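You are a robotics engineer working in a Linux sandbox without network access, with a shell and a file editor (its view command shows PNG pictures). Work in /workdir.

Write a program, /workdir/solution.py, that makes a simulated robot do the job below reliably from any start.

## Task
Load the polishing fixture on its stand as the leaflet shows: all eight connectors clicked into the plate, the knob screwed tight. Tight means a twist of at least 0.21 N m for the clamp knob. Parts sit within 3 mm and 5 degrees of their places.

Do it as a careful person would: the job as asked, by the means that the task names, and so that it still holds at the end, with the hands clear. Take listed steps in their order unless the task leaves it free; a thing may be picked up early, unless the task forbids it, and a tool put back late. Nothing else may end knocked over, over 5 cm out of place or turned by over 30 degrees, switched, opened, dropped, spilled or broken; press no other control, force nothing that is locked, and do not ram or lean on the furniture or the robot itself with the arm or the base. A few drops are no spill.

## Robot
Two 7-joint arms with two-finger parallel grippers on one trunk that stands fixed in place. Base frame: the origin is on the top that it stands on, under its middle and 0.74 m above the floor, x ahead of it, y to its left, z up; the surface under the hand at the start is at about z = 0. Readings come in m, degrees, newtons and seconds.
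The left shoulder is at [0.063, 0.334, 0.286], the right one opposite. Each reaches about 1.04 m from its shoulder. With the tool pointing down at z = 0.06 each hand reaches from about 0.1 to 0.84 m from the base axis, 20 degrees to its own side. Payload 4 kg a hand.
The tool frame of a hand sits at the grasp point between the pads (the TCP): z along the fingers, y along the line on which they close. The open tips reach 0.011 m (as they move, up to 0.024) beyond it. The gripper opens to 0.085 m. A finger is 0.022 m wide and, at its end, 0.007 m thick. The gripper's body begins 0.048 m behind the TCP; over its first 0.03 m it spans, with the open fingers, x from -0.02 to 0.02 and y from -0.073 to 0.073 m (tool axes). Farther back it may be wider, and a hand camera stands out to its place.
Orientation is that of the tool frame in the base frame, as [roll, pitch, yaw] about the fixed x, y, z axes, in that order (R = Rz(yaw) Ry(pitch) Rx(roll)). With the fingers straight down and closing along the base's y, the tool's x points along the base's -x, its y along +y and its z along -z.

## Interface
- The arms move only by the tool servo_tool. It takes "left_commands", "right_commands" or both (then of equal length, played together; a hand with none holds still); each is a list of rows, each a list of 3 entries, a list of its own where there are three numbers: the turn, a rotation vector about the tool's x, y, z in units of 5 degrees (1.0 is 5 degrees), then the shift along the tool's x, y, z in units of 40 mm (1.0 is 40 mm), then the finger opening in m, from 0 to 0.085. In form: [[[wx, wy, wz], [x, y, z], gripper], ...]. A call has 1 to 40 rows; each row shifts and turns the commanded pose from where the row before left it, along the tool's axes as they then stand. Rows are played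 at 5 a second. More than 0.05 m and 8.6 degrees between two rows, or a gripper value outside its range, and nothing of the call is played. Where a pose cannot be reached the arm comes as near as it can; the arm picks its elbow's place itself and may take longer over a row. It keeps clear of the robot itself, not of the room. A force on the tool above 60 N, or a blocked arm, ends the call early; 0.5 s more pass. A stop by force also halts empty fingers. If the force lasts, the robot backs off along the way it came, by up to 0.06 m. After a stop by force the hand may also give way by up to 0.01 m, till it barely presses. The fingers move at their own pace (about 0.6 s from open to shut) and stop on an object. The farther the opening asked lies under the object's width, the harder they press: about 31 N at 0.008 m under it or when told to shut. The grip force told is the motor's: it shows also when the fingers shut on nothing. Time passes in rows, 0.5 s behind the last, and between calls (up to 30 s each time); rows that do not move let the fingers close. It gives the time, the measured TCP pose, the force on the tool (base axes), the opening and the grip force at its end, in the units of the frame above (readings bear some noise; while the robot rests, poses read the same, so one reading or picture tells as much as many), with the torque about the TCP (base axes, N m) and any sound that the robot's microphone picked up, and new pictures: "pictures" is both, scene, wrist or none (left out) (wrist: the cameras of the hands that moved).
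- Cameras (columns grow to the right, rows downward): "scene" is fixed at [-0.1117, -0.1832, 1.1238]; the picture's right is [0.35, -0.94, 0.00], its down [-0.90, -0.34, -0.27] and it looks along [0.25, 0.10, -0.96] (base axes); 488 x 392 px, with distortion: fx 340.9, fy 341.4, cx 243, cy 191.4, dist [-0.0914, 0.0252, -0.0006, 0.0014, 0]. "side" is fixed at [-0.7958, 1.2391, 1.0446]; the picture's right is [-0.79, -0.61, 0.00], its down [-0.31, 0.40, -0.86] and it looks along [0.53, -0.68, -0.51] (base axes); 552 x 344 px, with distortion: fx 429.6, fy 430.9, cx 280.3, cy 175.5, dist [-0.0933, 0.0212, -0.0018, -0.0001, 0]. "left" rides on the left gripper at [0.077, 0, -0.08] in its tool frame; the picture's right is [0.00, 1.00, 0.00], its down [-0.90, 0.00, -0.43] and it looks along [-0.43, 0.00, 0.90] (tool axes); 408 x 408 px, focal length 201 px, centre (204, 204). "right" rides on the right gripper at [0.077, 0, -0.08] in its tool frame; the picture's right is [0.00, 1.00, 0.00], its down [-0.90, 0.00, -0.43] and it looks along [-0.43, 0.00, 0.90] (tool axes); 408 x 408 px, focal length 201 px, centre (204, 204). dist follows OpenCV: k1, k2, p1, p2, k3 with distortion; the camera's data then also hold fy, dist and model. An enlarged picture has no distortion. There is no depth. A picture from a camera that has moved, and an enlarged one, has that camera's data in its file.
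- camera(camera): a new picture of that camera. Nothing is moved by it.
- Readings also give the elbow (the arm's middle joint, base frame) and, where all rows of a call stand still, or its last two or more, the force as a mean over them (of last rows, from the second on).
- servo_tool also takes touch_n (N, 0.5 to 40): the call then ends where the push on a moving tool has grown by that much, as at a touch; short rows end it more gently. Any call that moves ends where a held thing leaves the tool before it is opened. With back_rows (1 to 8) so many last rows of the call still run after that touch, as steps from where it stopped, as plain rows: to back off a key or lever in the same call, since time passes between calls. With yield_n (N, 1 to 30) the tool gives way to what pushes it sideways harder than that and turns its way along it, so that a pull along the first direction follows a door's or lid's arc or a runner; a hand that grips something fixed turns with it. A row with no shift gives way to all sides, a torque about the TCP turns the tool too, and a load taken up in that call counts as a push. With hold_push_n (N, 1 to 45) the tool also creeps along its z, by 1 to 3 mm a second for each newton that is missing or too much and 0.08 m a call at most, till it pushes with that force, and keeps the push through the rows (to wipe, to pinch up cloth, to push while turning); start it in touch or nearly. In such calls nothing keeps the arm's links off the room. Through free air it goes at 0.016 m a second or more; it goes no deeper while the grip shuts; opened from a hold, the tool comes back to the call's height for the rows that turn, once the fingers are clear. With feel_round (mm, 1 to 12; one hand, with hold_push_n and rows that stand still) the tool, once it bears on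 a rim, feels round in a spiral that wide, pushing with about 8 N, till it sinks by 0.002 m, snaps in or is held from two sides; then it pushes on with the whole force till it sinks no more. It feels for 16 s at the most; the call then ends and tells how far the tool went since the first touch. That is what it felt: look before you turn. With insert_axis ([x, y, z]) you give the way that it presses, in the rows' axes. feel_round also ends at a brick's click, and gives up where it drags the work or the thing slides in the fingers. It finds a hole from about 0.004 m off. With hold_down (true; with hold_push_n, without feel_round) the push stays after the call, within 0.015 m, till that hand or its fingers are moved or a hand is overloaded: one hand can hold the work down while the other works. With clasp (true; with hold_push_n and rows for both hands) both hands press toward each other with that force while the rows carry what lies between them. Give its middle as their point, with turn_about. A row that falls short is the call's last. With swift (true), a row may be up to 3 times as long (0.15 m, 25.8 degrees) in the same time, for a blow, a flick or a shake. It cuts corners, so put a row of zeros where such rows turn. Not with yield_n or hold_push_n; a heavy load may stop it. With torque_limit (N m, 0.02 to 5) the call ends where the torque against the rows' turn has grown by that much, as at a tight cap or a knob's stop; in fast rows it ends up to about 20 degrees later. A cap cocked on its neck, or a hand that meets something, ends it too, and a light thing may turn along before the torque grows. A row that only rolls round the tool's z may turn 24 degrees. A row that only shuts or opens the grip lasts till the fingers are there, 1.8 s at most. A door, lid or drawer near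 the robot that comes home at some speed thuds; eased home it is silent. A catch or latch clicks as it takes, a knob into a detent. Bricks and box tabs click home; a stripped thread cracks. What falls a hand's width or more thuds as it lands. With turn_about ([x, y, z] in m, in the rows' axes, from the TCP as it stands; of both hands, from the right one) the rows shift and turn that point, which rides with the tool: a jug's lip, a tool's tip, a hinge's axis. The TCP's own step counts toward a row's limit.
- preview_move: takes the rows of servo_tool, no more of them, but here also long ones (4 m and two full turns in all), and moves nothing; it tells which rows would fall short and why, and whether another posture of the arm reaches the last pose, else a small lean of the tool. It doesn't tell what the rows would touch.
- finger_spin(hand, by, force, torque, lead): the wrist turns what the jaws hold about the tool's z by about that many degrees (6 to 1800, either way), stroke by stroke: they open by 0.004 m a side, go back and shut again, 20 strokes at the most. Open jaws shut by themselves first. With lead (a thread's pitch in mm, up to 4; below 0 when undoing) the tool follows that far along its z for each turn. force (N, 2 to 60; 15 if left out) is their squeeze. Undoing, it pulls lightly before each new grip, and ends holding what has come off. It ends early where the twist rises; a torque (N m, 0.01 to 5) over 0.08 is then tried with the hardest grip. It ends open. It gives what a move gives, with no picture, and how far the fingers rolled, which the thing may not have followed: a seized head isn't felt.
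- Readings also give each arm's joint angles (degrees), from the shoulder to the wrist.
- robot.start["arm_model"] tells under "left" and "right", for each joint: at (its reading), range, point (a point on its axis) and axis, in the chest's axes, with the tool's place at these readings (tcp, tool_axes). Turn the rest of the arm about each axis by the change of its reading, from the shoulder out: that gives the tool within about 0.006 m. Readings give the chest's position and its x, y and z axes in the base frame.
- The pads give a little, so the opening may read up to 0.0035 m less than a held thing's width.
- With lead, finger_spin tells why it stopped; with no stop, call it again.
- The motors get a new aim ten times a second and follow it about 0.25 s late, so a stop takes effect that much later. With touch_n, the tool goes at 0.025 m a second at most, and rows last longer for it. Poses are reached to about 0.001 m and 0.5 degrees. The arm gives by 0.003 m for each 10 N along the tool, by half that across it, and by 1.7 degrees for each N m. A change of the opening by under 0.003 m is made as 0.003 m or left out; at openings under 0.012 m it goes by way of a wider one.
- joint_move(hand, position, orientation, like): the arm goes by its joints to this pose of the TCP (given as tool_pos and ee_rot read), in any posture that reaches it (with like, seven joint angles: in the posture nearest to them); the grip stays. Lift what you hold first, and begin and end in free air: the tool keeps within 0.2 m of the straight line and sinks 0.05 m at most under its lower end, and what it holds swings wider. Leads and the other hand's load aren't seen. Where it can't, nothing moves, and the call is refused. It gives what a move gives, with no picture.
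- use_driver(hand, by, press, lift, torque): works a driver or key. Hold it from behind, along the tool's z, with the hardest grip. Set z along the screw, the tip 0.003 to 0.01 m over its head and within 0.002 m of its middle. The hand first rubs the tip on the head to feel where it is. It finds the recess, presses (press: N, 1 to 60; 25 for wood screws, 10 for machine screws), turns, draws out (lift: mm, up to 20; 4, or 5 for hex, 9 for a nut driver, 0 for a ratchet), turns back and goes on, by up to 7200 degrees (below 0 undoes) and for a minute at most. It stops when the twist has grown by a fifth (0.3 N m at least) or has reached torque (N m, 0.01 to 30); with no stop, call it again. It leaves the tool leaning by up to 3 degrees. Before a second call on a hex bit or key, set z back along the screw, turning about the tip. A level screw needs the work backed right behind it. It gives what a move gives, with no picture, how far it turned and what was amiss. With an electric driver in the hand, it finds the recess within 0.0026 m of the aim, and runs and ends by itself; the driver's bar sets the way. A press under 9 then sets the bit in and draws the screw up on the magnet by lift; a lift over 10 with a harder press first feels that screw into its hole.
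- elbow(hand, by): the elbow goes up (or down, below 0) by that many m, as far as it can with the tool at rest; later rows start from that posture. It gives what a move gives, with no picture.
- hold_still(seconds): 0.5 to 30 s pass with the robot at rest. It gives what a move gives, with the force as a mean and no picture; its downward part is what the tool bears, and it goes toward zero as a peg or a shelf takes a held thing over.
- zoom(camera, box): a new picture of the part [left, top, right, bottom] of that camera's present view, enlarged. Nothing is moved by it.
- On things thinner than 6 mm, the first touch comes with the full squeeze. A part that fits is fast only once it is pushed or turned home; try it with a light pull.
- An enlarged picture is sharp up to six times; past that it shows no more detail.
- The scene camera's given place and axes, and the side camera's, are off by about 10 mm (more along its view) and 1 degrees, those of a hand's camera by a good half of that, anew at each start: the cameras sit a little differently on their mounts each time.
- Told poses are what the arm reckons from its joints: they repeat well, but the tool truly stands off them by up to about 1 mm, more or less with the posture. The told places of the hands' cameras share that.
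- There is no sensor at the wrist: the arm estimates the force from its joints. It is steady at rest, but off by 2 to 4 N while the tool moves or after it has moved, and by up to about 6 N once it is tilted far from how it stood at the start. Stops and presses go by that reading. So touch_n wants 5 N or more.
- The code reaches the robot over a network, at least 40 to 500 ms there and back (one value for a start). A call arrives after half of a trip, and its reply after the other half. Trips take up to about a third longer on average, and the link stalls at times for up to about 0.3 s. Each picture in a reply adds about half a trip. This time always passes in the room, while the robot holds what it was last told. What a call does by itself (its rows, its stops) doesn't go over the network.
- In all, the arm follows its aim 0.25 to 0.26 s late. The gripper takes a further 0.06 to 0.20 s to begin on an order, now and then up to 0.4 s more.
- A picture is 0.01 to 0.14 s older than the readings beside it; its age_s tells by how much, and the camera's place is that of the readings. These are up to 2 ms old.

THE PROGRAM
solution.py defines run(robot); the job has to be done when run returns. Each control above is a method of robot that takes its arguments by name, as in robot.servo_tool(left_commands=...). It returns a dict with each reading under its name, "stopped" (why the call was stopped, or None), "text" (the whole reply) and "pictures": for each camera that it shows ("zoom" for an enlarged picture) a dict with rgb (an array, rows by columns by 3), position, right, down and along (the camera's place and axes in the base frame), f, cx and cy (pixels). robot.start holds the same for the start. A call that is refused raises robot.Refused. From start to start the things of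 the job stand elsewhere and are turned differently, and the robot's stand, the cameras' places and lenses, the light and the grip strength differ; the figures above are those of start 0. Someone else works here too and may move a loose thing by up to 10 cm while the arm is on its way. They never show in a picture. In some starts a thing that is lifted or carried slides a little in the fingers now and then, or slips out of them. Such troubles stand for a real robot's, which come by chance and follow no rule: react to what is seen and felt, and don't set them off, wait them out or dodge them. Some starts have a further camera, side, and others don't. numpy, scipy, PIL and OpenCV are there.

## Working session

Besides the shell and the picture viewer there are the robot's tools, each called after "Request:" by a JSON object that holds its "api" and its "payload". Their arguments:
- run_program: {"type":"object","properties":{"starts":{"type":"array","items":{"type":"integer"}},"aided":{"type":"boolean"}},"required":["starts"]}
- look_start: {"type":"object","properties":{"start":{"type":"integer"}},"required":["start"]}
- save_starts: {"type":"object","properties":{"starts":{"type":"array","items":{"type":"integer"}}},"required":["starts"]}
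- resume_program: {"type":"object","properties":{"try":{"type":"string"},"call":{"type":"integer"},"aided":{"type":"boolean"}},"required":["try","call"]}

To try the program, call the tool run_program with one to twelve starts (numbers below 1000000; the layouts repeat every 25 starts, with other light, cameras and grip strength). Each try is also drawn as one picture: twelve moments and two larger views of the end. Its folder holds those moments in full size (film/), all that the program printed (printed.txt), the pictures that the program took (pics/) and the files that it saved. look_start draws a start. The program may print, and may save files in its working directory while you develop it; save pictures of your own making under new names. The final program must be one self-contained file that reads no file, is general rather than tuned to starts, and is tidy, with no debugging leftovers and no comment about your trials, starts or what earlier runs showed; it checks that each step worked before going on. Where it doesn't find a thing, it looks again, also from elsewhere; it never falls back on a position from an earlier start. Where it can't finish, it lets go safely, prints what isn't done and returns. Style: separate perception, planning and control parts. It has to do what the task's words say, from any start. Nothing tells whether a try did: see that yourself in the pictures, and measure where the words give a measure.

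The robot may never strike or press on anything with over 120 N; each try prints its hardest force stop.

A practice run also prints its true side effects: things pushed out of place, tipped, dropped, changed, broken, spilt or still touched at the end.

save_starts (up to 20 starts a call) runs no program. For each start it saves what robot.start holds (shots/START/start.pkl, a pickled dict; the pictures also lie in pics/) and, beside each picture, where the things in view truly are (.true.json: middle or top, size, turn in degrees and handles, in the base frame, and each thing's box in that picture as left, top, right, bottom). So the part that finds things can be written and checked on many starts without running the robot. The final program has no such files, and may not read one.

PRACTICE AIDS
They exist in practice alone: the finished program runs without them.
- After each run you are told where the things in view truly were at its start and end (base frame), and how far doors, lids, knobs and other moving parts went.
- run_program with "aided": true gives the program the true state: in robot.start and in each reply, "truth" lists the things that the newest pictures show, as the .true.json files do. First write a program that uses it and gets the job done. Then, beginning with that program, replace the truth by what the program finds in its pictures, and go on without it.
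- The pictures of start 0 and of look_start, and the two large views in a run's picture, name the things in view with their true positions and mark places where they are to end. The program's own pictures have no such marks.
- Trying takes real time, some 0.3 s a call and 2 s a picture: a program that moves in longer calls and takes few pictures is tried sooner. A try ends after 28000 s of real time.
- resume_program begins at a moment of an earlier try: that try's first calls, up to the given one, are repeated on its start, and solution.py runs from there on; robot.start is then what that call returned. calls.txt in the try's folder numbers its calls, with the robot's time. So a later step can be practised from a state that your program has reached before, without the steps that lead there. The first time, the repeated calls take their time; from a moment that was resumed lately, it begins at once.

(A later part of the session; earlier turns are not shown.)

```bash
cd /workdir; wc -l src/*.py; cat src/g_plan.py
```

```text
   129 src/a_geom.py
   209 src/b_view.py
   137 src/c_parts.py
   202 src/d2_conn.py
   170 src/d_search.py
    49 src/e_world.py
   279 src/f_arm.py
   428 src/g_plan.py
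   189 src/h_control.py
   564 src/i_job.py
  2356 total


PATH_MARGIN = 15 * MM
MOST_LEAN, BENT = 35, 10
DICE = np.random.default_rng(0)


def line_points(start, end, step=2.5):
    return np.linspace(start, end, int(np.abs(end - start).max() / step) + 2)


def wrist_bend(joints):
    """How far the wrist is bent, up to what is enough: with a straight wrist, the robot finds no way to a stop."""
    return min(abs(joints[5]), BENT)


class PathSearch:
    """Joint paths with room to spare, by two trees that grow towards each other."""

    def __init__(self, space, gap, load, start, end):
        self.space, self.gap, self.load = space, gap, load
        self.ends = np.array([start, end])
        self.spare = space.room(self.ends, gap, load) - MM

    def free(self, joints):
        """Near its ends, a path may have as little room as they have.

        The wrist stays bent while it carries a part, and a heavy part mustn't be tipped far.
        """
        distances = np.abs(joints[:, None] - self.ends).max(axis=2)
        margin = np.minimum(PATH_MARGIN, np.min(self.spare + distances * 0.4 * MM, axis=1))
        free = self.space.room(joints, self.gap, self.load) >= margin
        if self.load:
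            free &= joints[:, 5] * np.sign(self.ends[0, 5]) > BENT / 2
        if self.load and self.load[0] is not CONNECTOR:
            poses = self.space.kinematics.forward(np.vstack([self.ends, joints]))[0] @ self.load[1]
            leans = np.array([lean_of(pose) for pose in poses])
            free &= leans[2:] < leans[:2].max() + MOST_LEAN
        return free

    def clear(self, start, end):
        points = line_points(start, end)
        return self.free(points[::5]).all() and self.free(points).all()

    def grow(self, tree, aim, most):
        """Grow the tree from its nearest node towards the aim; tells whether it got there."""
        path = min(tree, key=lambda path: np.linalg.norm(path[-1] - aim))
        points = line_points(path[-1], aim)
        reached = np.append(self.free(points[:most]), False).argmin()
        if reached > 2 or reached == len(points):
            tree.append(path + [points[reached - 1]])
        return reached == len(points)

    def shortened(self, path):
        for _ in range(3):
            thirds = [np.linspace(start, end, 3, endpoint=False) for start, end in zip(path, path[1:])]
            points = np.vstack([*thirds, path[-1]])[::-1]
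            path, index = [points[0]], 0
            while index < len(points) - 1:
                stops = [k for k in range(index + 2, len(points))
                         if wrist_bend(points[k]) == BENT or k == len(points) - 1]
                index = next((k for k in reversed(stops) if self.clear(points[index], points[k])), index + 1)
                path.append(points[index])
        return path[::-1]

    def find(self, rounds=400):
        start, end = self.ends
        if self.clear(start, end):
            return [start, end]
        trees = [[[start]], [[end]]]
        low, high = self.space.kinematics.limits.T + [[4], [-4]]
        for count in range(rounds):
            one, other = trees[count % 2], trees[1 - count % 2]
            aim = start + DICE.random() * (end - start) + DICE.normal(0, min(15 + count / 2, 70), 7)
            self.grow(one, np.clip(aim, low, high), 16)
            if self.grow(other, one[-1][-1], None):
                return self.shortened(trees[0][-1] + trees[1][-1][-2::-1])
        return None


def in_legs(kinematics, path):
    """The path's stops, with more of them where the tool would stray far from the straight line or swing wide."""
    stops = []
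    for start, end in zip(path, path[1:]):
        tools = kinematics.forward(np.linspace(start, end, 13))[0]
        track, ups = tools[:, :3, 3], tools[:, 2, :3]
        strays = np.linalg.norm(track - np.linspace(track[0], track[-1], 13), axis=1).max() > 0.16
        sinks = track[:, 2].min() < track[[0, -1], 2].min() - 0.035
        swings = (ups @ ups[[0, -1]].T).max(axis=1).min() < 0.68
        middle = max((start + share * (end - start) for share in (0.5, 0.35, 0.65)), key=wrist_bend)
        stops += in_legs(kinematics, [start, middle, end]) if strays or sinks or swings else [end]
    return stops


@dataclass(frozen=True)
class Grasp:
    """The tool's pose in the frame of a part, and the fingers' gap when they hold the part and when they pass it.

    Grasps of one way hold the part alike, but for a turn that leaves it looking the same.
    One with slack may be tried with that much less room than others need.
    """
    way: tuple
    pose: np.ndarray
    width: float
    opening: float
    cost: float = 0
    slack: float = 0


@dataclass(frozen=True)
class Grip:
    """How a kind is held, in mm: its widths along y and x, the height of the fingertips over its bottom,
    and how much wider than it the fingers open."""
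    widths: tuple
    tips: float
    spare: float

    def grasp(self, yaw, hold, period):
        """A hold is the fingers' tilt, and how many mm off their middle they take the part: at the lower corner."""
        turn, width = pointing_down(yaw, hold[0]), self.widths[yaw // 90 % len(self.widths)] * MM
        on_tips = hold[1] * MM, 0, finger_reach(width)
        pose = frame((self.tips + 2.5 * abs(turn[2, 0])) * MM * UP - turn @ on_tips, turn)
        return Grasp((yaw % (period or 1), hold), pose, width, (max(self.widths) + self.spare) * MM, HOLD_COSTS[hold])

    def grasps(self, period):
        yaws = range(0, 360, 15 if len(self.widths) == 1 else 90)
        return [self.grasp(yaw, hold, period) for yaw in yaws for hold in HOLD_COSTS]


GRIPS = {PLATE: Grip((12,), 41, 24), CONNECTOR: Grip((8, 9), 16, 8), GUIDE: Grip((30,), 8, 14),
         LARGE_RING: Grip((56,), 4, 14), SMALL_RING: Grip((42,), 3.5, 14), KNOB: Grip((32,), 3.5, 14)}
HOLD_COSTS = {(0, 0): 0, (15, -6): 6, (-15, 6): 8, (30, -6): 14, (-30, 6): 26, (45, -6): 28, (0, -6): 27, (0, 6): 27}
HOVER = 0.145
ARM_CHANGE_COST = 7
LYING, FALLEN_LEAN = frame((27 * MM, 0, 4 * MM), turning((0, -90, 0))), 20


def is_fallen(part):
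    return part.kind is CONNECTOR and part.carrier is None and lean_of(part.pose) > FALLEN_LEAN


def lying_on(spots):
    """Seats in which a connector lies on these spots, pointing either way."""
    return [Thing(CONNECTOR, spot.pose @ upright(0, 0, 0, yaw) @ LYING) for spot in spots for yaw in (0, 180)]


def side_grasps(tilt, along):
    """Grasps across a lying connector: the fingers begin this many mm from its foot."""
    turn, width = pointing_down(180 * (tilt > 0), tilt), 8 * MM
    tips = np.array([1 + 11 * abs(turn[0, 0]), 0, along + 11 * abs(turn[2, 0])]) * MM
    pose = frame(tips - turn[:, 2] * finger_reach(width), turn)
    return [Grasp((tilt, along), upright(0, 0, 0, roll) @ pose, width, 17 * MM) for roll in range(0, 360, 90)]


def end_grasps(tilt, aside):
    """Grasps on the two ends of a lying connector, this many mm off the middle of the pads."""
    turn, length = turning((0, 0, tilt)) @ np.array([[0, 0, -1], [1, 0, 0], [0, -1, 0]]), CONNECTOR.size[2] * MM
    tips, opening = np.array([1 + 11 * abs(turn[0, 0]), aside, 0]) * MM + length / 2 * UP, length + 8 * MM
    pose = frame(tips - turn[:, 2] * finger_reach(opening), turn)
    return [Grasp((tilt, aside, yaw), upright(0, 0, 0, roll) @ pose @ upright(0, 0, 0, yaw), length, opening)
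            for roll in range(0, 360, 90) for yaw in (0, 180)]


RIGHTING_WAYS = [(-35, 3), (52, 3), (62, 3)]
SHIFTING_WAYS = [(-55, 3), (-75, 3), (-90, 3), (90, 3), (-120, 3), (120, 3), (-105, 12), (75, 12),
                 (-70, 22), (-95, 22), (100, 22), (-125, 22), (-85, -10), (95, -10)]
END_WAYS = [(0, 0), (0, -8), (0, 8), (20, -7), (-20, 7)]
FALLEN_GRASPS = [grasp for way in RIGHTING_WAYS + SHIFTING_WAYS for grasp in side_grasps(*way)]
FREEING_GRASPS = [replace(grasp, slack=2.5 * MM) for way in END_WAYS for grasp in end_grasps(*way)]
PRESS_WAYS = list(itertools.product(range(0, 360, 45), (0, 30, -30, 45), (10, 22, 38), (0, -4, 4)))
DRAG_STEPS = np.arange(0, 46, 5) * MM


def presses(part):
    """Grasps in which the shut fingers bear on a lying connector, some mm from its foot and off its middle.

    Tilted fingers bear with an edge, which had best lie across it. The costs vary by chance, so that a grasp
    that slides off isn't tried over and over.
    """
    axis, grasps = np.degrees(np.arctan2(part.pose[1, 2], part.pose[0, 2])), []
    for yaw, tilt, along, aside in PRESS_WAYS:
        turn = pointing_down(axis + yaw, tilt)
        spot = apply(part.pose, along * MM * UP) + (aside * heading(axis + 90) + 2 * UP) * MM
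        pose = inverse(part.pose) @ frame(spot - turn @ (-9 * MM * np.sign(tilt), 0, finger_reach(0)), turn)
        risk = (abs(aside) + along / 10) * (1 + 3 * bool(tilt) * heading(yaw)[1] ** 2)
        grasps.append(Grasp((yaw, tilt, along, aside), pose, 0, 0, abs(tilt) / 2 + risk + 6 * DICE.random(), 1.5 * MM))
    return grasps


def can_seat(kind, grasp):
    """The knob is spun about the tool's axis, so it has to be held straight."""
    return kind is not KNOB or grasp.way[1] == (0, 0)


def is_seatable(held):
    """Whether a part that may have slid is still held well enough to be pushed or screwed home."""
    if held.kind is CONNECTOR:
        tips = apply(inverse(held.place), [(side * 6 * MM, 0, finger_reach(8 * MM)) for side in (-1, 1)])
        return 12 * MM < tips[:, 2].min() < 23.5 * MM and np.hypot(*tips[:, :2].mean(axis=0)) < 8 * MM
    return held.kind is not KNOB or (lean_of(held.place) > 177 and np.hypot(*held.place[:2, 3]) < 2 * MM)


def rise_over(pose):
    """How far a part is lifted from this pose before it travels."""
    return max(HOVER - pose[2, 3], 0.06)


@dataclass
class Stance:
    """A way to come down on a part or a seat: the grasp, the joint angles above it and the cost."""
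    target: Thing
    grasp: Grasp
    joints: np.ndarray
    cost: float


@dataclass
class Transfer:
    arm: object
    pick: Stance
    place: Stance
    cost: float


def stances(space, targets, grasps, shunned):
    """The few cheapest stances for each target, grasp and side to which the wrist bends, but for the shunned ones."""
    keys = [(target, grasp) for target in targets for grasp in grasps if target.pose[2] @ grasp.pose[:, 2] < -0.4]
    if not keys:
        return []
    tools = np.array([target.pose @ grasp.pose for target, grasp in keys])
    backs = np.outer([rise_over(target.pose) for target, _ in keys], UP)
    costs, joints = space.approaches(tools, backs, grasps[0].opening, grasps[0].slack)
    for posture in shunned:
        costs[np.abs(joints - posture).max(axis=2) < 20] = np.inf
    costs, joints = costs.reshape(len(keys), 2, -1), joints.reshape(len(keys), 2, -1, 7)
    ranks = np.argsort(np.argsort(costs))
    return [Stance(*keys[at[0]], joints[at], costs[at]) for at in zip(*np.nonzero((ranks < 4) & np.isfinite(costs)))]


def pair_up(arm, picks, places, extra):
    """The cheapest transfer for each pair of part and seat that one grasp can join, with the wrist bent to one side."""
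    def table(group):
        rows = [(id(one.target), ways.index(one.grasp.way), one.joints, one.cost) for one in group]
        return [np.array(column) for column in zip(*rows)]

    if not picks or not places:
        return []
    ways = list({one.grasp.way for one in picks + places})
    parts, part_ways, above, costs = table(picks)
    seats, seat_ways, above_seat, seat_costs = table(places)
    costs = costs + travel_time(arm.joints, above) + [pick.grasp.cost + extra for pick in picks]
    rows, columns = np.nonzero((part_ways[:, None] == seat_ways) & (np.outer(above[:, 5], above_seat[:, 5]) > 0))
    totals = costs[rows] + seat_costs[columns] + travel_time(above[rows], above_seat[columns])
    order = np.argsort(totals)
    firsts = np.unique(np.column_stack([parts[rows], seats[columns]])[order], axis=0, return_index=True)[1]
    return [Transfer(arm, picks[rows[k]], places[columns[k]], totals[k]) for k in order[firsts]]


def cheapest(transfers, part=None, seat=None):
    fitting = [one for one in transfers if part in (None, one.pick.target) and seat in (None, one.place.target)]
    return min(fitting, key=lambda transfer: transfer.cost, default=None)


REST = np.array([-55, -10, 0, 95, 0, 70, 0.0])
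REGRASP_COST = 60


class Planner:
    """Chooses hands, grasps and paths. Of an arm it reads the kinematics, joints, gap and shunned postures."""

    def __init__(self, world, arms):
        self.world, self.arms = world, arms

    def other(self, arm):
        return next(other for other in self.arms if other is not arm)

    def obstacles(self, without=(), seats=()):
        things = [thing for thing in [*self.world.things, *seats]
                  if thing not in without and thing.carrier not in self.arms]
        walls = [] if self.world.partition is None else [moved_balls(self.world.partition, PARTITION)]
        return np.vstack([MAST, *walls, *[moved_balls(thing.pose, BODIES[thing.kind]) for thing in things]])

    def clutter(self, without, height):
        """The obstacles and the arms' columns, up to this height."""
        obstacles = np.vstack([self.obstacles(without), *[column_balls(arm.kinematics) for arm in self.arms]])
        return obstacles[obstacles[:, 2] < height]

    def space(self, arm, without=(), seats=(), other_joints=REST, floor=0.0):
        other = arm_balls(self.other(arm).kinematics, other_joints, self.other(arm).gap)
        return Space(arm.kinematics, np.vstack([self.obstacles(without, seats), other]), floor)

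    def picks(self, arm, parts, grasps):
        return [stance for part in parts for stance in stances(self.space(arm, [part]), [part], grasps, arm.shunned)]

    def places(self, arm, seats, grasps, part):
        """Each seat in the fixture is taken to be the last of them that is filled."""
        if not any(seat.carrier for seat in seats):
            return stances(self.space(arm, [part]), seats, grasps, arm.shunned)
        return [stance for seat in seats
                for stance in stances(self.space(arm, [seat, part], seats), [seat], grasps, arm.shunned)]

    def transfers(self, parts, seats, grasps, busy):
        found = []
        for arm in self.arms:
            picks = self.picks(arm, parts, grasps)
            ways = {pick.grasp.way for pick in picks}
            places = self.places(arm, seats, [grasp for grasp in grasps if grasp.way in ways], parts[0])
            found += pair_up(arm, picks, places, ARM_CHANGE_COST * (arm is not busy))
        return found

    def free_spots(self, kind, near, count=8):
        """Seats on the bare mat, near a pose and well away from everything."""
        obstacles, steps = self.clutter([], 0.3), np.arange(-0.36, 0.37, 0.02)
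        spots = near[:2, 3] + np.array(list(itertools.product(steps, steps)))
        mat = self.world.mat.astype(np.float32)
        room = np.array([min(np.min(np.linalg.norm(obstacles[:, :2] - spot, axis=1) - obstacles[:, 3]),
                             cv2.pointPolygonTest(mat, tuple(spot), True) - 0.04) for spot in spots]) - kind.radius
        merit = np.where(room > 0.03, np.minimum(room, 0.06) - 0.15 * np.hypot(*(spots - near[:2, 3]).T), -np.inf)
        seats, yaws = [], [0] if kind.is_round else range(0, 180, 45)
        for _ in range(count):
            if np.isfinite(merit.max()):
                spot = spots[merit.argmax()]
                seats += [Thing(kind, upright(*spot, 0, yaw_of(near) + yaw)) for yaw in yaws]
                merit[np.hypot(*(spots - spot).T) < 0.07] = -np.inf
        return seats

    def by_way_of(self, spots, part, seats, grasps, busy):
        """The first half of a transfer that changes its grasp or its hand at one of the free spots."""
        there, onward = [], []
        seating = [grasp for grasp in grasps if can_seat(part.kind, grasp)]
        for arm in self.arms:
            at_spots = self.places(arm, spots, grasps, part)
            there += pair_up(arm, self.picks(arm, [part], grasps), at_spots, ARM_CHANGE_COST * (arm is not busy))
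            onward += pair_up(arm, at_spots, self.places(arm, seats, seating, part), 0)
        halves = [(cheapest(there, seat=spot), cheapest(onward, part=spot)) for spot in spots]
        return cheapest([replace(one, cost=one.cost + other.cost) for one, other in halves if one and other])

    def dragging(self, part, busy):
        """The transfer that slides a connector to where it has more room, if it lies flat on the mat.

        Things count as the wider the taller they are, as the hand is.
        """
        if apply(part.pose, np.outer((0, 55), UP) * MM)[:, 2].max() > 7 * MM:
            return None
        obstacles, gains = self.clutter([part], 0.12), {}
        shadows = obstacles * (1, 1, 0, 1) + np.outer(obstacles[:, 2], (0, 0, 0, 0.3))
        for angle in range(0, 360, 15):
            poses = np.array([shifted(part.pose, step * heading(angle)) for step in DRAG_STEPS])
            rooms, hand_rooms = (load_room(poses, CONNECTOR, group, -FAR) for group in (obstacles, shadows))
            blocked = np.logical_or.accumulate(rooms < min(rooms[0], 0) - MM)
            merits = np.where(blocked, 0, hand_rooms - hand_rooms[0] - DRAG_STEPS / 20)
            if merits.max() > 2 * MM:
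                gains[Thing(CONNECTOR, poses[merits.argmax()])] = merits.max()
        transfers = self.transfers([part], sorted(gains, key=gains.get)[-4:], presses(part), busy)
        return min(transfers, key=lambda transfer: transfer.cost - gains[transfer.place.target] / MM, default=None)

    def righting(self, part, busy):
        """The transfer that stands a fallen connector on a free spot, or else gets it to where that can be done."""
        standing = self.free_spots(CONNECTOR, upright(*part.pose[:2, 3]))
        lying = lying_on(standing)
        return (cheapest(self.transfers([part], standing, FALLEN_GRASPS, busy))
                or self.by_way_of(lying, part, standing, FALLEN_GRASPS, busy)
                or self.dragging(part, busy)
                or cheapest(self.transfers([part], lying, FREEING_GRASPS, busy)))

    def matching(self, parts, seats, busy):
        """Match the parts to the seats, and give the cheapest transfer that brings one of them on."""
        kind = parts[0].kind
        grasps = GRIPS[kind].grasps(kind.period)
        direct = self.transfers(parts, seats, [grasp for grasp in grasps if can_seat(kind, grasp)], busy)
        best = [[cheapest(direct, part, seat) for seat in seats] for part in parts]
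        costs = np.array([[one.cost if one else REGRASP_COST for one in row] for row in best])
        for row, column in sorted(zip(*linear_sum_assignment(costs)), key=lambda pair: costs[pair]):
            part, seat, transfer = parts[row], seats[column], best[row][column]
            transfer = transfer or self.by_way_of(self.free_spots(kind, seat.pose), part, [seat], grasps, busy)
            if transfer:
                return transfer
        return cheapest(direct)

    def next_transfer(self, parts, seats, busy):
        """A fallen connector is stood up first; if it is hemmed in, the others make room for it."""
        for part in filter(is_fallen, parts):
            if transfer := self.righting(part, busy):
                return transfer
        standing = [part for part in parts if not is_fallen(part)]
        return self.matching(standing, seats, busy) if standing else None

    def onward(self, arm, part, grasp, seats):
        """The cheapest stance that sets down a part as it is held now: in one of the seats, or else on a free spot."""
        def at(targets, period):
            turns = [upright(0, 0, 0, yaw) for yaw in range(0, 360, period or 15)]
            grasps = [replace(grasp, pose=turn @ inverse(part.place)) for turn in turns]
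            return [one for one in self.places(arm, targets, grasps, part) if one.joints[5] * arm.joints[5] > 0]

        found = at(seats, part.kind.period) if is_seatable(part) else []
        if not found:
            spots = self.free_spots(part.kind, upright(*part.pose[:2, 3]))
            found = at(spots, part.kind.period) or at(lying_on(spots) if part.kind is CONNECTOR else [], 90)
        return min(found, key=lambda stance: stance.cost + travel_time(arm.joints, stance.joints), default=None)

    def floor(self):
        """How high the hand travels: over all parts, and over everything while the bench isn't known."""
        return 0.35 if self.world.partition is None else 0.105

    def viewpoint(self, point, busy):
        """An arm and joint angles from which its camera looks down on the point, or None."""
        turns = [pointing_down(yaw, tilt) for yaw in range(0, 360, 30) for tilt in (0, 20, -15)]
        heights = self.floor() + np.array([0.17, 0.27])
        sights = [(turn, turn @ SIGHT_LINE[:3, 2], height) for turn in turns for height in heights]
        tools = np.array([frame(point - sight * height / -sight[2] - turn @ SIGHT_LINE[:3, 3], turn)
                          for turn, sight, height in sights])
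        best = np.inf, None
        for arm in self.arms:
            space = self.space(arm, floor=self.floor() + 0.02)
            costs, joints = space.approaches(tools, np.zeros((len(tools), 3)), arm.gap)
            costs += travel_time(arm.joints, joints) + ARM_CHANGE_COST * (arm is not busy)
            for posture in arm.shunned:
                costs[np.abs(joints - posture).max(axis=2) < 20] = np.inf
            if costs.min() < best[0]:
                best = costs.min(), (arm, joints[np.unravel_index(costs.argmin(), costs.shape)])
        return best[1]

    def path(self, arm, goal):
        """Stops on the way to the goal's joint angles, or None."""
        load = next(((thing.kind, thing.place) for thing in self.world.on(arm)), None)
        space = self.space(arm, other_joints=self.other(arm).joints, floor=self.floor())
        path = PathSearch(space, arm.gap, load, arm.joints, goal).find()
        return path and in_legs(arm.kinematics, path)
```

```bash
cd /workdir; cat p9.py; cat src/h_control.py
```

```text
from p2 import *
st,W,K=build(4); arms=[A(sd,K[sd],REST) for sd in K]; P=Planner(W,arms); S,PL=W.one(STAND),W.one(PLATE)
PL.put(S.pose@upright(0,0,.03),S)
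H=min(W.all(HOLDER),key=lambda h:apart(h.pose,upright(.214,-.153))); cons=sorted(W.on(H),key=lambda c:apart(c.pose,upright(.221,-.173)))
for o in cons[2:]: W.things.remove(o)
cons[1].put(upright(.2064,-.1618,.008,-70))
B=inverse(bench_frame(S.pose,W.one(LEAFLET).pose)); socks=sorted([Thing(CONNECTOR,frame((sp+3*UP)*MM),PL) for sp in SOCKET_SPOTS],key=lambda t:-(B@t.pose)[1,3])
t=P.next_transfer(cons[:2],socks[:2],None); print(t and (t.arm.side,t.pick.grasp.way,t.pick.target.pose[:3,3],t.cost))
gs=GRIPS[CONNECTOR].grasps(180)
for c in cons[:2]:
    ob=P.obstacles([c]); print(c.pose[:3,3], sorted({p.grasp.way for a in arms for p in P.picks(a,[c],gs)}))
    print([(g.way,round(min(hand_room(np.array([shifted(c.pose@g.pose,h*UP) for h in (0,.01,.02,.04)]),g.opening,ob))*1e3,1)) for g in gs if g.way[1][0]==0])


# ======================================================================================================
# Control
# ======================================================================================================

class Setback(Exception):
    """Something didn't work out; the step may be tried again."""


class Failure(Exception):
    """The job can't go on."""


class Camera:
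    """The scene camera, or the camera of an arm. Its mount is its pose in the base frame or in the tool's."""

    def __init__(self, robot, name, arm=None):
        self.robot, self.name, self.arm = robot, name, arm
        self.told = told_pose(robot.start["pictures"][name])
        self.mount = inverse(arm.pose) @ self.told if arm else self.told
        self.lens = View(robot.start["pictures"][name], self.told)

    @property
    def pose(self):
        return self.arm.pose @ self.mount if self.arm else self.mount

    def view(self, picture):
        return View(picture, self.pose, *((self.arm.pose, self.arm.gap) if self.arm else ()))

    def enlarge(self, low, high):
        reply = self.robot.zoom(camera=self.name, box=[int(edge) for edge in (*low, *high)])
        return self.view(reply["pictures"]["zoom"])

    def look(self, points=None):
        """A new view: the whole picture, or the part of it that shows these points."""
        if points is None:
            return self.view(self.robot.camera(camera=self.name)["pictures"][self.name])
        self.lens.pose, size = self.pose, self.lens.size
        pixels = np.clip(self.lens.project(points), 0, size)
        half = np.clip(np.max(np.ptp(pixels, axis=0) / size), 1 / 6, 1) * size / 2
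        centre = np.clip((pixels.min(axis=0) + pixels.max(axis=0)) / 2, half, size - half)
        return self.enlarge(centre - half, centre + half)

    def calibrate(self):
        """Find the camera's true place on the hand from the open fingers; tells whether they were made out."""
        tips = [box_corners(*box((-16, 16), (side * 34, side * 64), (-34, 20))) for side in (-1, 1)]
        mount, score = find_mount([self.look(apply(self.arm.pose, tip)) for tip in tips])
        if score > 0.8:
            self.mount = mount
        return score > 0.8


ROW_TURN, ROW_SHIFT, MOST_ROWS = 5, 0.04, 40


class Arm:
    """One arm: its last readings, the sounds heard so far, the pose that it aims at, and the moves that it can make.

    Rows count from the aim, not from the measured pose, which strays a little and gives under a load.
    """

    def __init__(self, robot, side):
        self.robot, self.side = robot, side
        chest = frame(robot.start["chest position"], np.transpose(robot.start["chest axes"]))
        self.kinematics = Kinematics(robot.start["arm_model"][side], chest)
        self.shunned, self.opening, self.heard = [], WIDEST, ""
        self.note(robot.start)
        self.camera = Camera(robot, side, self)

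    def note(self, reply, aim=None):
        turn = Rotation.from_euler("xyz", reply[f"{self.side}_ee_rot"], degrees=True).as_matrix()
        self.pose = frame(reply[f"{self.side}_tool_pos"], turn)
        self.joints, self.gap = np.array(reply[f"{self.side}_joint angles"], float), reply[f"{self.side}_finger_gap"]
        self.stopped = reply.get("stopped")
        self.heard += "".join(line for line in reply.get("text", "").splitlines() if line.startswith("heard"))
        give = (3 + 0.6 * np.linalg.norm(reply[f"{self.side}_force"])) * MM
        followed = aim is not None and not self.stopped and np.linalg.norm(aim[:3, 3] - self.pose[:3, 3]) < give
        self.aim = aim if followed else self.pose

    def rows(self, targets, step):
        """The rows that lead straight through the targets, each with the pose at which it ends."""
        rows, start = [], self.aim
        for target in targets:
            turn, shift = turn_vector(start[:3, :3].T @ target[:3, :3]), target[:3, 3] - start[:3, 3]
            count = int(max(np.linalg.norm(shift) / step, np.linalg.norm(turn) / 6)) + 1
            poses = [frame(start[:3, 3] + shift * share, start[:3, :3] @ turning(turn * share))
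                     for share in np.linspace(0, 1, count + 1)]
            for before, after in zip(poses, poses[1:]):
                motion = np.round([turn / ROW_TURN / count, shift @ before[:3, :3] / ROW_SHIFT / count], 6)
                rows.append(([*motion.tolist(), float(self.opening)], after))
            start = target
        return rows

    def play(self, rows, **options):
        for first in range(0, len(rows), MOST_ROWS):
            commands, ends = zip(*rows[first:first + MOST_ROWS])
            try:
                reply = self.robot.servo_tool(**{f"{self.side}_commands": list(commands)}, pictures="none", **options)
            except self.robot.Refused as refusal:
                raise Setback(f"a move was refused: {refusal}") from refusal
            self.note(reply, ends[-1])
            if self.stopped:
                break

    def move(self, *targets, step=0.02, **options):
        self.play(self.rows(targets, step), **options)

    def sink(self, depth, force, step):
        """Go straight down until this force is felt."""
        start = self.aim
        self.move(shifted(start, -depth * UP), step=step, touch_n=force)
        if self.stopped and apart(start, self.pose) < 2 * MM:
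            self.aim = shifted(start, (self.pose[2, 3] - start[2, 3]) * UP)

    def rise_to(self, height):
        if self.aim[2, 3] < height:
            self.move(shifted(self.aim, (height - self.aim[2, 3]) * UP))

    def press(self, touching, force):
        """Press with this force on what the tool just touches at that pose."""
        self.move(shifted(touching, self.kinematics.compliance(self.joints) @ force), step=0.002)

    def set_fingers(self, opening):
        self.opening = opening
        self.move(self.aim, self.aim)

    def feel_in(self, force):
        """Feel round for the hole under the held part."""
        self.move(self.aim, self.aim, hold_push_n=force, feel_round=3, insert_axis=(-self.pose[2, :3]).tolist())
        self.aim = self.pose

    def can_reach(self, *targets):
        commands = [row for row, _ in self.rows(targets, 0.03)[:MOST_ROWS]]
        return "fall short" not in self.robot.preview_move(**{f"{self.side}_commands": commands})["text"]

    def jump(self, joints):
        """Go straight to these joint angles."""
        pose = self.kinematics.forward(joints[None])[0][0]
        orientation = Rotation.from_matrix(pose[:3, :3]).as_euler("xyz", degrees=True)
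        try:
            reply = self.robot.joint_move(hand=self.side, position=pose[:3, 3].tolist(),
                                          orientation=orientation.tolist(), like=joints.tolist())
        except self.robot.Refused as refusal:
            raise Setback(f"a joint move was refused: {refusal}") from refusal
        self.note(reply, pose)
        self.aim = shifted(self.aim, (self.pose[:3, 3] - self.aim[:3, 3]) / 2)
        if self.stopped or np.abs(self.joints - joints).max() > 25:
            raise Setback(f"the {self.side} arm didn't arrive: {self.stopped}")

    def spin(self, by, **options):
        """Turn what is between the fingers, which end open; gives how far they rolled."""
        reply = self.robot.finger_spin(hand=self.side, by=by, **options)
        self.note(reply)
        self.opening = self.gap
        return reply["fingers rolled"]


class Pilot:
    """Moves one arm at a time across the bench, while the other rests out of its way."""

    def __init__(self, planner):
        self.planner, self.busy = planner, None

    def follow(self, arm, goal):
        try:
            stops = self.planner.path(arm, goal)
            if not stops:
                raise Setback(f"the {arm.side} arm has no free path")
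            for joints in stops:
                arm.jump(joints)
        except Setback:
            arm.shunned.append(goal)
            raise

    def forget(self):
        """Give the shunned postures another chance."""
        for arm in self.planner.arms:
            arm.shunned.clear()

    def rest(self, arm):
        if np.abs(arm.joints - REST).max() > 15:
            self.follow(arm, REST)

    def travel(self, arm, goal):
        self.rest(self.planner.other(arm))
        self.busy = arm
        if np.abs(arm.joints - goal).max() > 3:
            self.follow(arm, goal)
```

```bash
cd /workdir; sed -n 1,300p src/i_job.py
```

```text
# ======================================================================================================
# The job
# ======================================================================================================

STACK = {PLATE: 0.030, GUIDE: 0.058, LARGE_RING: 0.0865, SMALL_RING: 0.1005, KNOB: 0.1145}
BENCH_MIDDLE = (0.25, -0.05)
SEARCH_SPOTS = np.array([(x, y, 0) for x in (0.3, 0.05, 0.52) for y in (-0.1, 0.15, -0.35, 0.4, -0.58)])
STRAY = 0.13
SURE, SURE_ASKEW = 0.5, 0.65


class Lookout:
    """Keeps the world up to date by taking views."""

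    def __init__(self, robot, world, pilot):
        self.world, self.pilot, self.arms = world, pilot, pilot.planner.arms
        self.scene, self.glimpses = Camera(robot, "scene"), []

    def is_free(self, pose, seeker):
        """Whether nothing else that is known lies at this place."""
        others = [thing for thing in self.world.things if thing is not seeker and thing.carrier is None]
        return not any(thing.kind.covers(apply(inverse(thing.pose), pose[:3, 3])) for thing in others)

    def can_rest(self, pose):
        """Whether a loose connector can rest like this: raised over some thing, or on the mat beside all things."""
        axis = apply(pose, np.outer((4, 27, 48), UP) * MM)
        raised = [point[2] > 7 * MM for point in axis if not self.is_free(frame(point), None)]
        return all(raised) if raised else axis[:, 2].min() < 8 * MM

    def search(self, camera, table, thing):
        """The pose at which an enlarged view confirms the thing on this map, or None."""
        for guess in table.guesses(thing.kind, 4, 0.5):
            if self.is_free(guess, thing):
                fit = fit_on_table(camera.look(apply(guess, thing.kind.hull(15))), thing.kind, guess, any_yaw=True)
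                if fit.score > SURE and fit.seen > 0.5:
                    return fit.pose if thing.place is None else turned_like(fit.pose, thing.pose, thing.kind.period)
        return None

    def search_askew(self, camera, thing):
        """The pose of a round part that rests on something near where it was lost, or None."""
        kind, near = thing.kind, upright(*thing.pose[:2, 3], 0, yaw_of(thing.pose))
        view = camera.look(apply(near, ring_points(STRAY + kind.radius, 0.02)))
        guess = fit_askew(view, kind, shifted(near, STACK[kind] * UP), STRAY).pose
        fit = fit_askew(camera.look(apply(guess, kind.hull(15))), kind, guess, 8 * MM)
        return fit.pose if fit.score > SURE_ASKEW and fit.seen > 0.7 else None

    def without_known_blue(self, view):
        for connector in self.world.all(CONNECTOR):
            view.hide(apply(connector.pose, CONNECTOR.hull(3)))
        view.hide(apply(self.world.one(LEAFLET).pose, LEAFLET.outline.points))
        return view

    def search_connector(self, camera, thing):
        """The pose of a connector near where it was lost, or None. It takes this view and one from elsewhere."""
        spot = bluest_spot(self.without_known_blue(camera.look()), thing.pose, 1.5 * STRAY)
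        view = self.without_known_blue(camera.look(spot + ring_points(0.06, 0)))
        others = [other for other in self.glimpses[-3:] if np.linalg.norm(view.eye - other.eye) > 0.04]
        self.glimpses.append(view)
        fits = [fit_silhouette([view, other], spot, self.can_rest) for other in others]
        fit = max(fits, key=lambda fit: fit.score, default=None)
        if fit is None or fit.score < max(SURE, 0.72 * fit.seen):
            return None
        return fit.pose if lean_of(fit.pose) > FALLEN_LEAN else turned_like(fit.pose, thing.pose, 90)

    def scan(self, camera, centre, reach):
        """Look for the lost things by their footprints on the mat."""
        table = TableMap(camera.look(), centre, reach)
        for thing in [thing for thing in self.world.lost if thing.kind is not CONNECTOR]:
            pose = self.search(camera, table, thing)
            if pose is not None:
                self.world.find(thing, pose)

    def scan_closely(self, camera, centre):
        """Look for the things that were lost near this point: in their places after all, or astray."""
        seen_before = [thing for thing in self.world.lost if thing.place is not None]
        for thing in [thing for thing in seen_before if apart(thing.pose, frame(centre)) < 0.3]:
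            search = self.search_connector if thing.kind is CONNECTOR else self.search_askew
            if thing.carrier and self.is_there(camera, thing):
                self.world.find(thing, thing.pose, thing.carrier)
            elif thing.kind is not HOLDER and (pose := search(camera, thing)) is not None:
                self.world.find(thing, pose)

    def learn_bench(self):
        """Register the scene camera on the things found so far; then it shows leaflet, mat and partition."""
        if not self.world.things:
            return
        self.scene.mount = self.scene.told
        drift, score = find_drift(self.scene.look(), [(thing.kind, thing.pose) for thing in self.world.things])
        if score < 0.4:
            return
        self.scene.mount = drift @ self.scene.told
        self.scan(self.scene, BENCH_MIDDLE, 0.7)
        view, stand = self.scene.look(), self.world.one(STAND)
        leaflet = max((fit_leaflet([view], guess, 20) for guess in guess_leaflet(view)), key=lambda fit: fit.score)
        if stand and leaflet.score > SURE_ASKEW:
            self.world.things.append(Thing(LEAFLET, leaflet.pose))
            self.world.mat = mat_corners(view)
            self.world.partition = find_partition(self.world.mat, bench_frame(stand.pose, leaflet.pose), leaflet.pose)

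    def survey(self):
        """Find everything on the bench. Fingers that don't stand out against their background are turned to another."""
        self.world.lost += [Thing(kind, None) for kind in (STAND, HOLDER, HOLDER, *STACK)]
        for arm in self.arms:
            for _ in range(4):
                if arm.camera.calibrate():
                    break
                arm.move(arm.aim @ upright(0, 0, 0, -20 * np.sign(arm.joints[6])))
            self.scan(arm.camera, BENCH_MIDDLE, 0.6)
        self.learn_bench()
        self.seek()
        for holder in self.world.all(HOLDER):
            self.world.things += [Thing(CONNECTOR, frame((spot + 8 * UP) * MM), holder) for spot in SLOT_SPOTS]

    def look_from_above(self):
        for arm in self.arms:
            self.pilot.rest(arm)
        if self.world.partition is None:
            self.learn_bench()
        else:
            self.scan(self.scene, BENCH_MIDDLE, 0.7)

    def look_down_on(self, spot):
        viewpoint = self.pilot.planner.viewpoint(spot, self.pilot.busy)
        if viewpoint:
            arm, joints = viewpoint
            self.pilot.travel(arm, joints)
            self.scan(arm.camera, spot, 0.3)
            self.scan_closely(arm.camera, spot)
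            if self.world.partition is None:
                self.learn_bench()

    def seek(self):
        """Look for what is lost: around where it was, then with the scene camera, then from one place after another."""
        self.glimpses.clear()
        last = [thing.pose[:3, 3] * (1, 1, 0) for thing in self.world.lost if thing.place is not None]
        close = [spot + offset for spot in last for offset in ((0, 0, 0), *ring_points(0.08, 0, 3))]
        looks = [*[partial(self.look_down_on, spot) for spot in close], self.look_from_above,
                 *[partial(self.look_down_on, spot) for spot in SEARCH_SPOTS]]
        for look in looks:
            if not self.world.missing():
                return
            try:
                look()
            except Setback as setback:
                print(f"While looking around, {setback}.")
        if self.world.missing():
            raise Failure(f"the {self.world.missing().name} isn't found")

    def track(self, view, thing):
        """Correct the place of a thing that should be where it was; tells whether it is, or None if it is hidden."""
        height = 0 if thing.carrier is None else STACK[thing.kind]
        pose = thing.pose if thing.kind is CONNECTOR else upright(*thing.pose[:2, 3], height, yaw_of(thing.pose))
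        fit = fit_on_table(view, thing.kind, pose)
        if fit.seen < 0.12 and not view.shows(view.project(apply(pose, thing.kind.hull()))).all():
            return None
        if thing.carrier is None and thing.kind.is_round and fit.score < SURE_ASKEW:
            askew = fit_askew(view, thing.kind, thing.pose, 6 * MM)
            fit = askew if askew.score > max(SURE_ASKEW, fit.score + 0.2) else fit
        if fit.score > SURE - 0.05:
            thing.put(fit.pose, thing.carrier)
        return fit.score > SURE - 0.05

    def is_there(self, camera, thing):
        """Whether an enlarged view shows the thing in its place; None if it is hidden."""
        view = camera.look(apply(thing.pose, thing.kind.hull(10)))
        if thing.kind is not CONNECTOR:
            return self.track(view, thing)
        return (thing.carrier or self.track(view, thing)) and shows_connector(view, thing.pose)

    def miss(self, thing):
        self.world.lose(thing)
        raise Setback(f"the {thing.kind.name} isn't seen in its place")

    def check_around(self, arm, centre):
        """Follow the loose things near the hand that somebody has moved; tells whether there were any."""
        view, moved = arm.camera.look(), False
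        for thing in self.world.on(None):
            if thing.kind not in (STAND, LEAFLET, CONNECTOR) and apart(thing.pose, centre) < 0.25:
                in_sight = np.mean(view.shows(view.project(apply(thing.pose, thing.kind.hull())))) > 0.5
                if in_sight and fit_on_table(view, thing.kind, thing.pose).score < 0.4:
                    pose = self.search(arm.camera, TableMap(view, thing.pose[:2, 3], STRAY + thing.kind.radius), thing)
                    if pose is not None:
                        moved |= apart(pose, thing.pose) > 8 * MM
                        thing.put(pose)
        return moved

    def check_part(self, arm, part):
        """Measure a part that is about to be taken; a connector in a holder is measured by that."""
        thing = part.carrier or part
        view = arm.camera.look(apply(thing.pose, thing.kind.hull(10)))
        if not self.track(view, thing) and not is_fallen(part):
            self.miss(thing)
        if part.kind is CONNECTOR and shows_connector(view, part.pose) is False:
            self.miss(part)

    def check_hold(self, arm, part, seat, leeway):
        """Measure the held part in the fingers, and what it is to be set on; tells whether the part has slid."""
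        anchor = seat.carrier
        points = [apply(part.pose, part.kind.hull(12)), *([apply(anchor.pose, anchor.kind.hull(5))] if anchor else [])]
        view = arm.camera.look(np.vstack(points))
        fit = fit_held(view, part.kind, part.pose, leeway)
        slid = has_slid(part.pose, fit.pose) and (part.kind is not CONNECTOR or leeway is ANY_SLIDE)
        if fit.score > 0.35:
            part.put(fit.pose, arm)
        view.hide(apply(part.pose, part.kind.hull(2)))
        if anchor and self.track(view, anchor) is False and part.kind is CONNECTOR:
            raise Setback(f"the {anchor.kind.name} isn't seen in its place")
        return slid


ENTRIES = {PLATE: 0.010, CONNECTOR: 0.010, GUIDE: 0.067, LARGE_RING: 0.0385, SMALL_RING: 0.0245, KNOB: 0.0105}
CLEAR_HEIGHT, SEATED, ON_RIM = 0.17, 2.5 * MM, 7.5 * MM
TOUCH, DRAG_FORCE, WIGGLES = 9, 6, (2, -2, 4, -4, 0)
PUSH_FORCES, PUSH_LEANS = range(13, 50, 4), (0.14, 0.22, 0.08)
KNOB_LEAD, KNOB_TURNS, KNOB_TORQUE = 1.25, 6, 0.38


def tool_over(part, seat, height):
    """The tool's pose that holds the part this high over the seat, turned the nearest way that fits."""
    return shifted(turned_like(seat.pose, part.pose, part.kind.period), height * UP) @ inverse(part.place)


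class Handler:
    """Takes parts and sets them down."""

    def __init__(self, world, pilot, lookout):
        self.world, self.pilot, self.lookout = world, pilot, lookout
        self.held, self.grasp, self.height_in_doubt = None, None, False

    def descend(self, arm, stance, way):
        """Follow the way down but for its last pose, once the arm is known to reach that."""
        if not arm.can_reach(*way):
            arm.shunned.append(stance.joints)
            raise Setback(f"the {arm.side} arm can't come down in this posture")
        arm.move(*way[:-1])

    @contextmanager
    def hovering(self, arm, stance):
        """Bring the fingers just over a part and measure it; they rise again afterwards. Gives the way down."""
        part, grasp = stance.target, stance.grasp.pose
        self.pilot.travel(arm, stance.joints)
        if self.lookout.check_around(arm, part.pose):
            raise Setback("something was moved")
        self.lookout.check_part(arm, part)
        near = max(0.07 - part.pose[2, 3], (part.kind.size[2] + 8) * MM) - GRIPS[part.kind].tips * MM
        arm.opening = stance.grasp.opening
        above = shifted(part.pose @ grasp, rise_over(part.pose) * UP)
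        self.descend(arm, stance, [above, shifted(part.pose @ grasp, near * UP), part.pose @ grasp])
        try:
            self.lookout.check_part(arm, part)
            yield shifted(part.pose @ grasp, near * UP), part.pose @ grasp
        finally:
            arm.rise_to(above[2, 3])

    def pick(self, arm, stance):
        with self.hovering(arm, stance) as (near, goal):
            arm.move(near, goal, step=0.005, touch_n=TOUCH)
            if arm.pose[2, 3] > goal[2, 3] + 2.5 * MM:
                raise Setback(f"the fingers met something beside the {stance.target.kind.name}")
            self.close_on(arm, stance.target, stance.grasp)

    def drag(self, arm, stance, end):
        """Draw a lying connector along under the shut fingers. It has to be looked for afterwards."""
        part = stance.target
        with self.hovering(arm, stance) as (near, goal):
            arm.move(near, shifted(goal, 12 * MM * UP), step=0.005, touch_n=TOUCH)
            self.world.lose(part)
            if arm.stopped or abs(self.sink(arm, goal, DRAG_FORCE, 2 * MM)) > 6 * MM or not arm.stopped:
                raise Setback("the fingers don't come to bear on the connector")
            arm.press(arm.aim, -DRAG_FORCE * UP)
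            arm.move(shifted(arm.aim, (end.pose - part.pose)[:3, 3]), step=0.004, touch_n=3 * DRAG_FORCE)
            part.put(end.pose)

    def close_on(self, arm, part, grasp):
        """A fallen connector is taken just above what it lies on, and the fingers' gap tells which way round it is."""
        fallen = is_fallen(part)
        if fallen:
            arm.sink(7 * MM, TOUCH, 2 * MM)
            arm.rise_to(arm.pose[2, 3] + MM + finger_reach(grasp.width) - finger_reach(grasp.opening))
        arm.set_fingers(0.0)
        if abs(arm.gap - grasp.width) > 4 * MM:
            arm.set_fingers(grasp.opening)
            raise Setback(f"the fingers didn't close on the {part.kind.name}")
        self.height_in_doubt = part.carrier is None and part.pose[2, 3] > 2 * MM
        part.put(part.pose, arm)
        part.place[1, 3] -= apply(part.place, part.kind.size[2] * MM / 2 * UP)[1]
        if fallen and (arm.gap > 8.4 * MM) != (abs(part.place[1, 0]) > 0.7):
            part.place = part.place @ upright(0, 0, 0, 90)
        self.held, self.grasp = part, grasp

    def let_go(self, arm):
        """Open the fingers; gives the part that was in them."""
        part, self.held = self.held, None
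        part.put(part.pose)
        arm.set_fingers(self.grasp.opening)
        return part

    def check_grip(self, arm):
```

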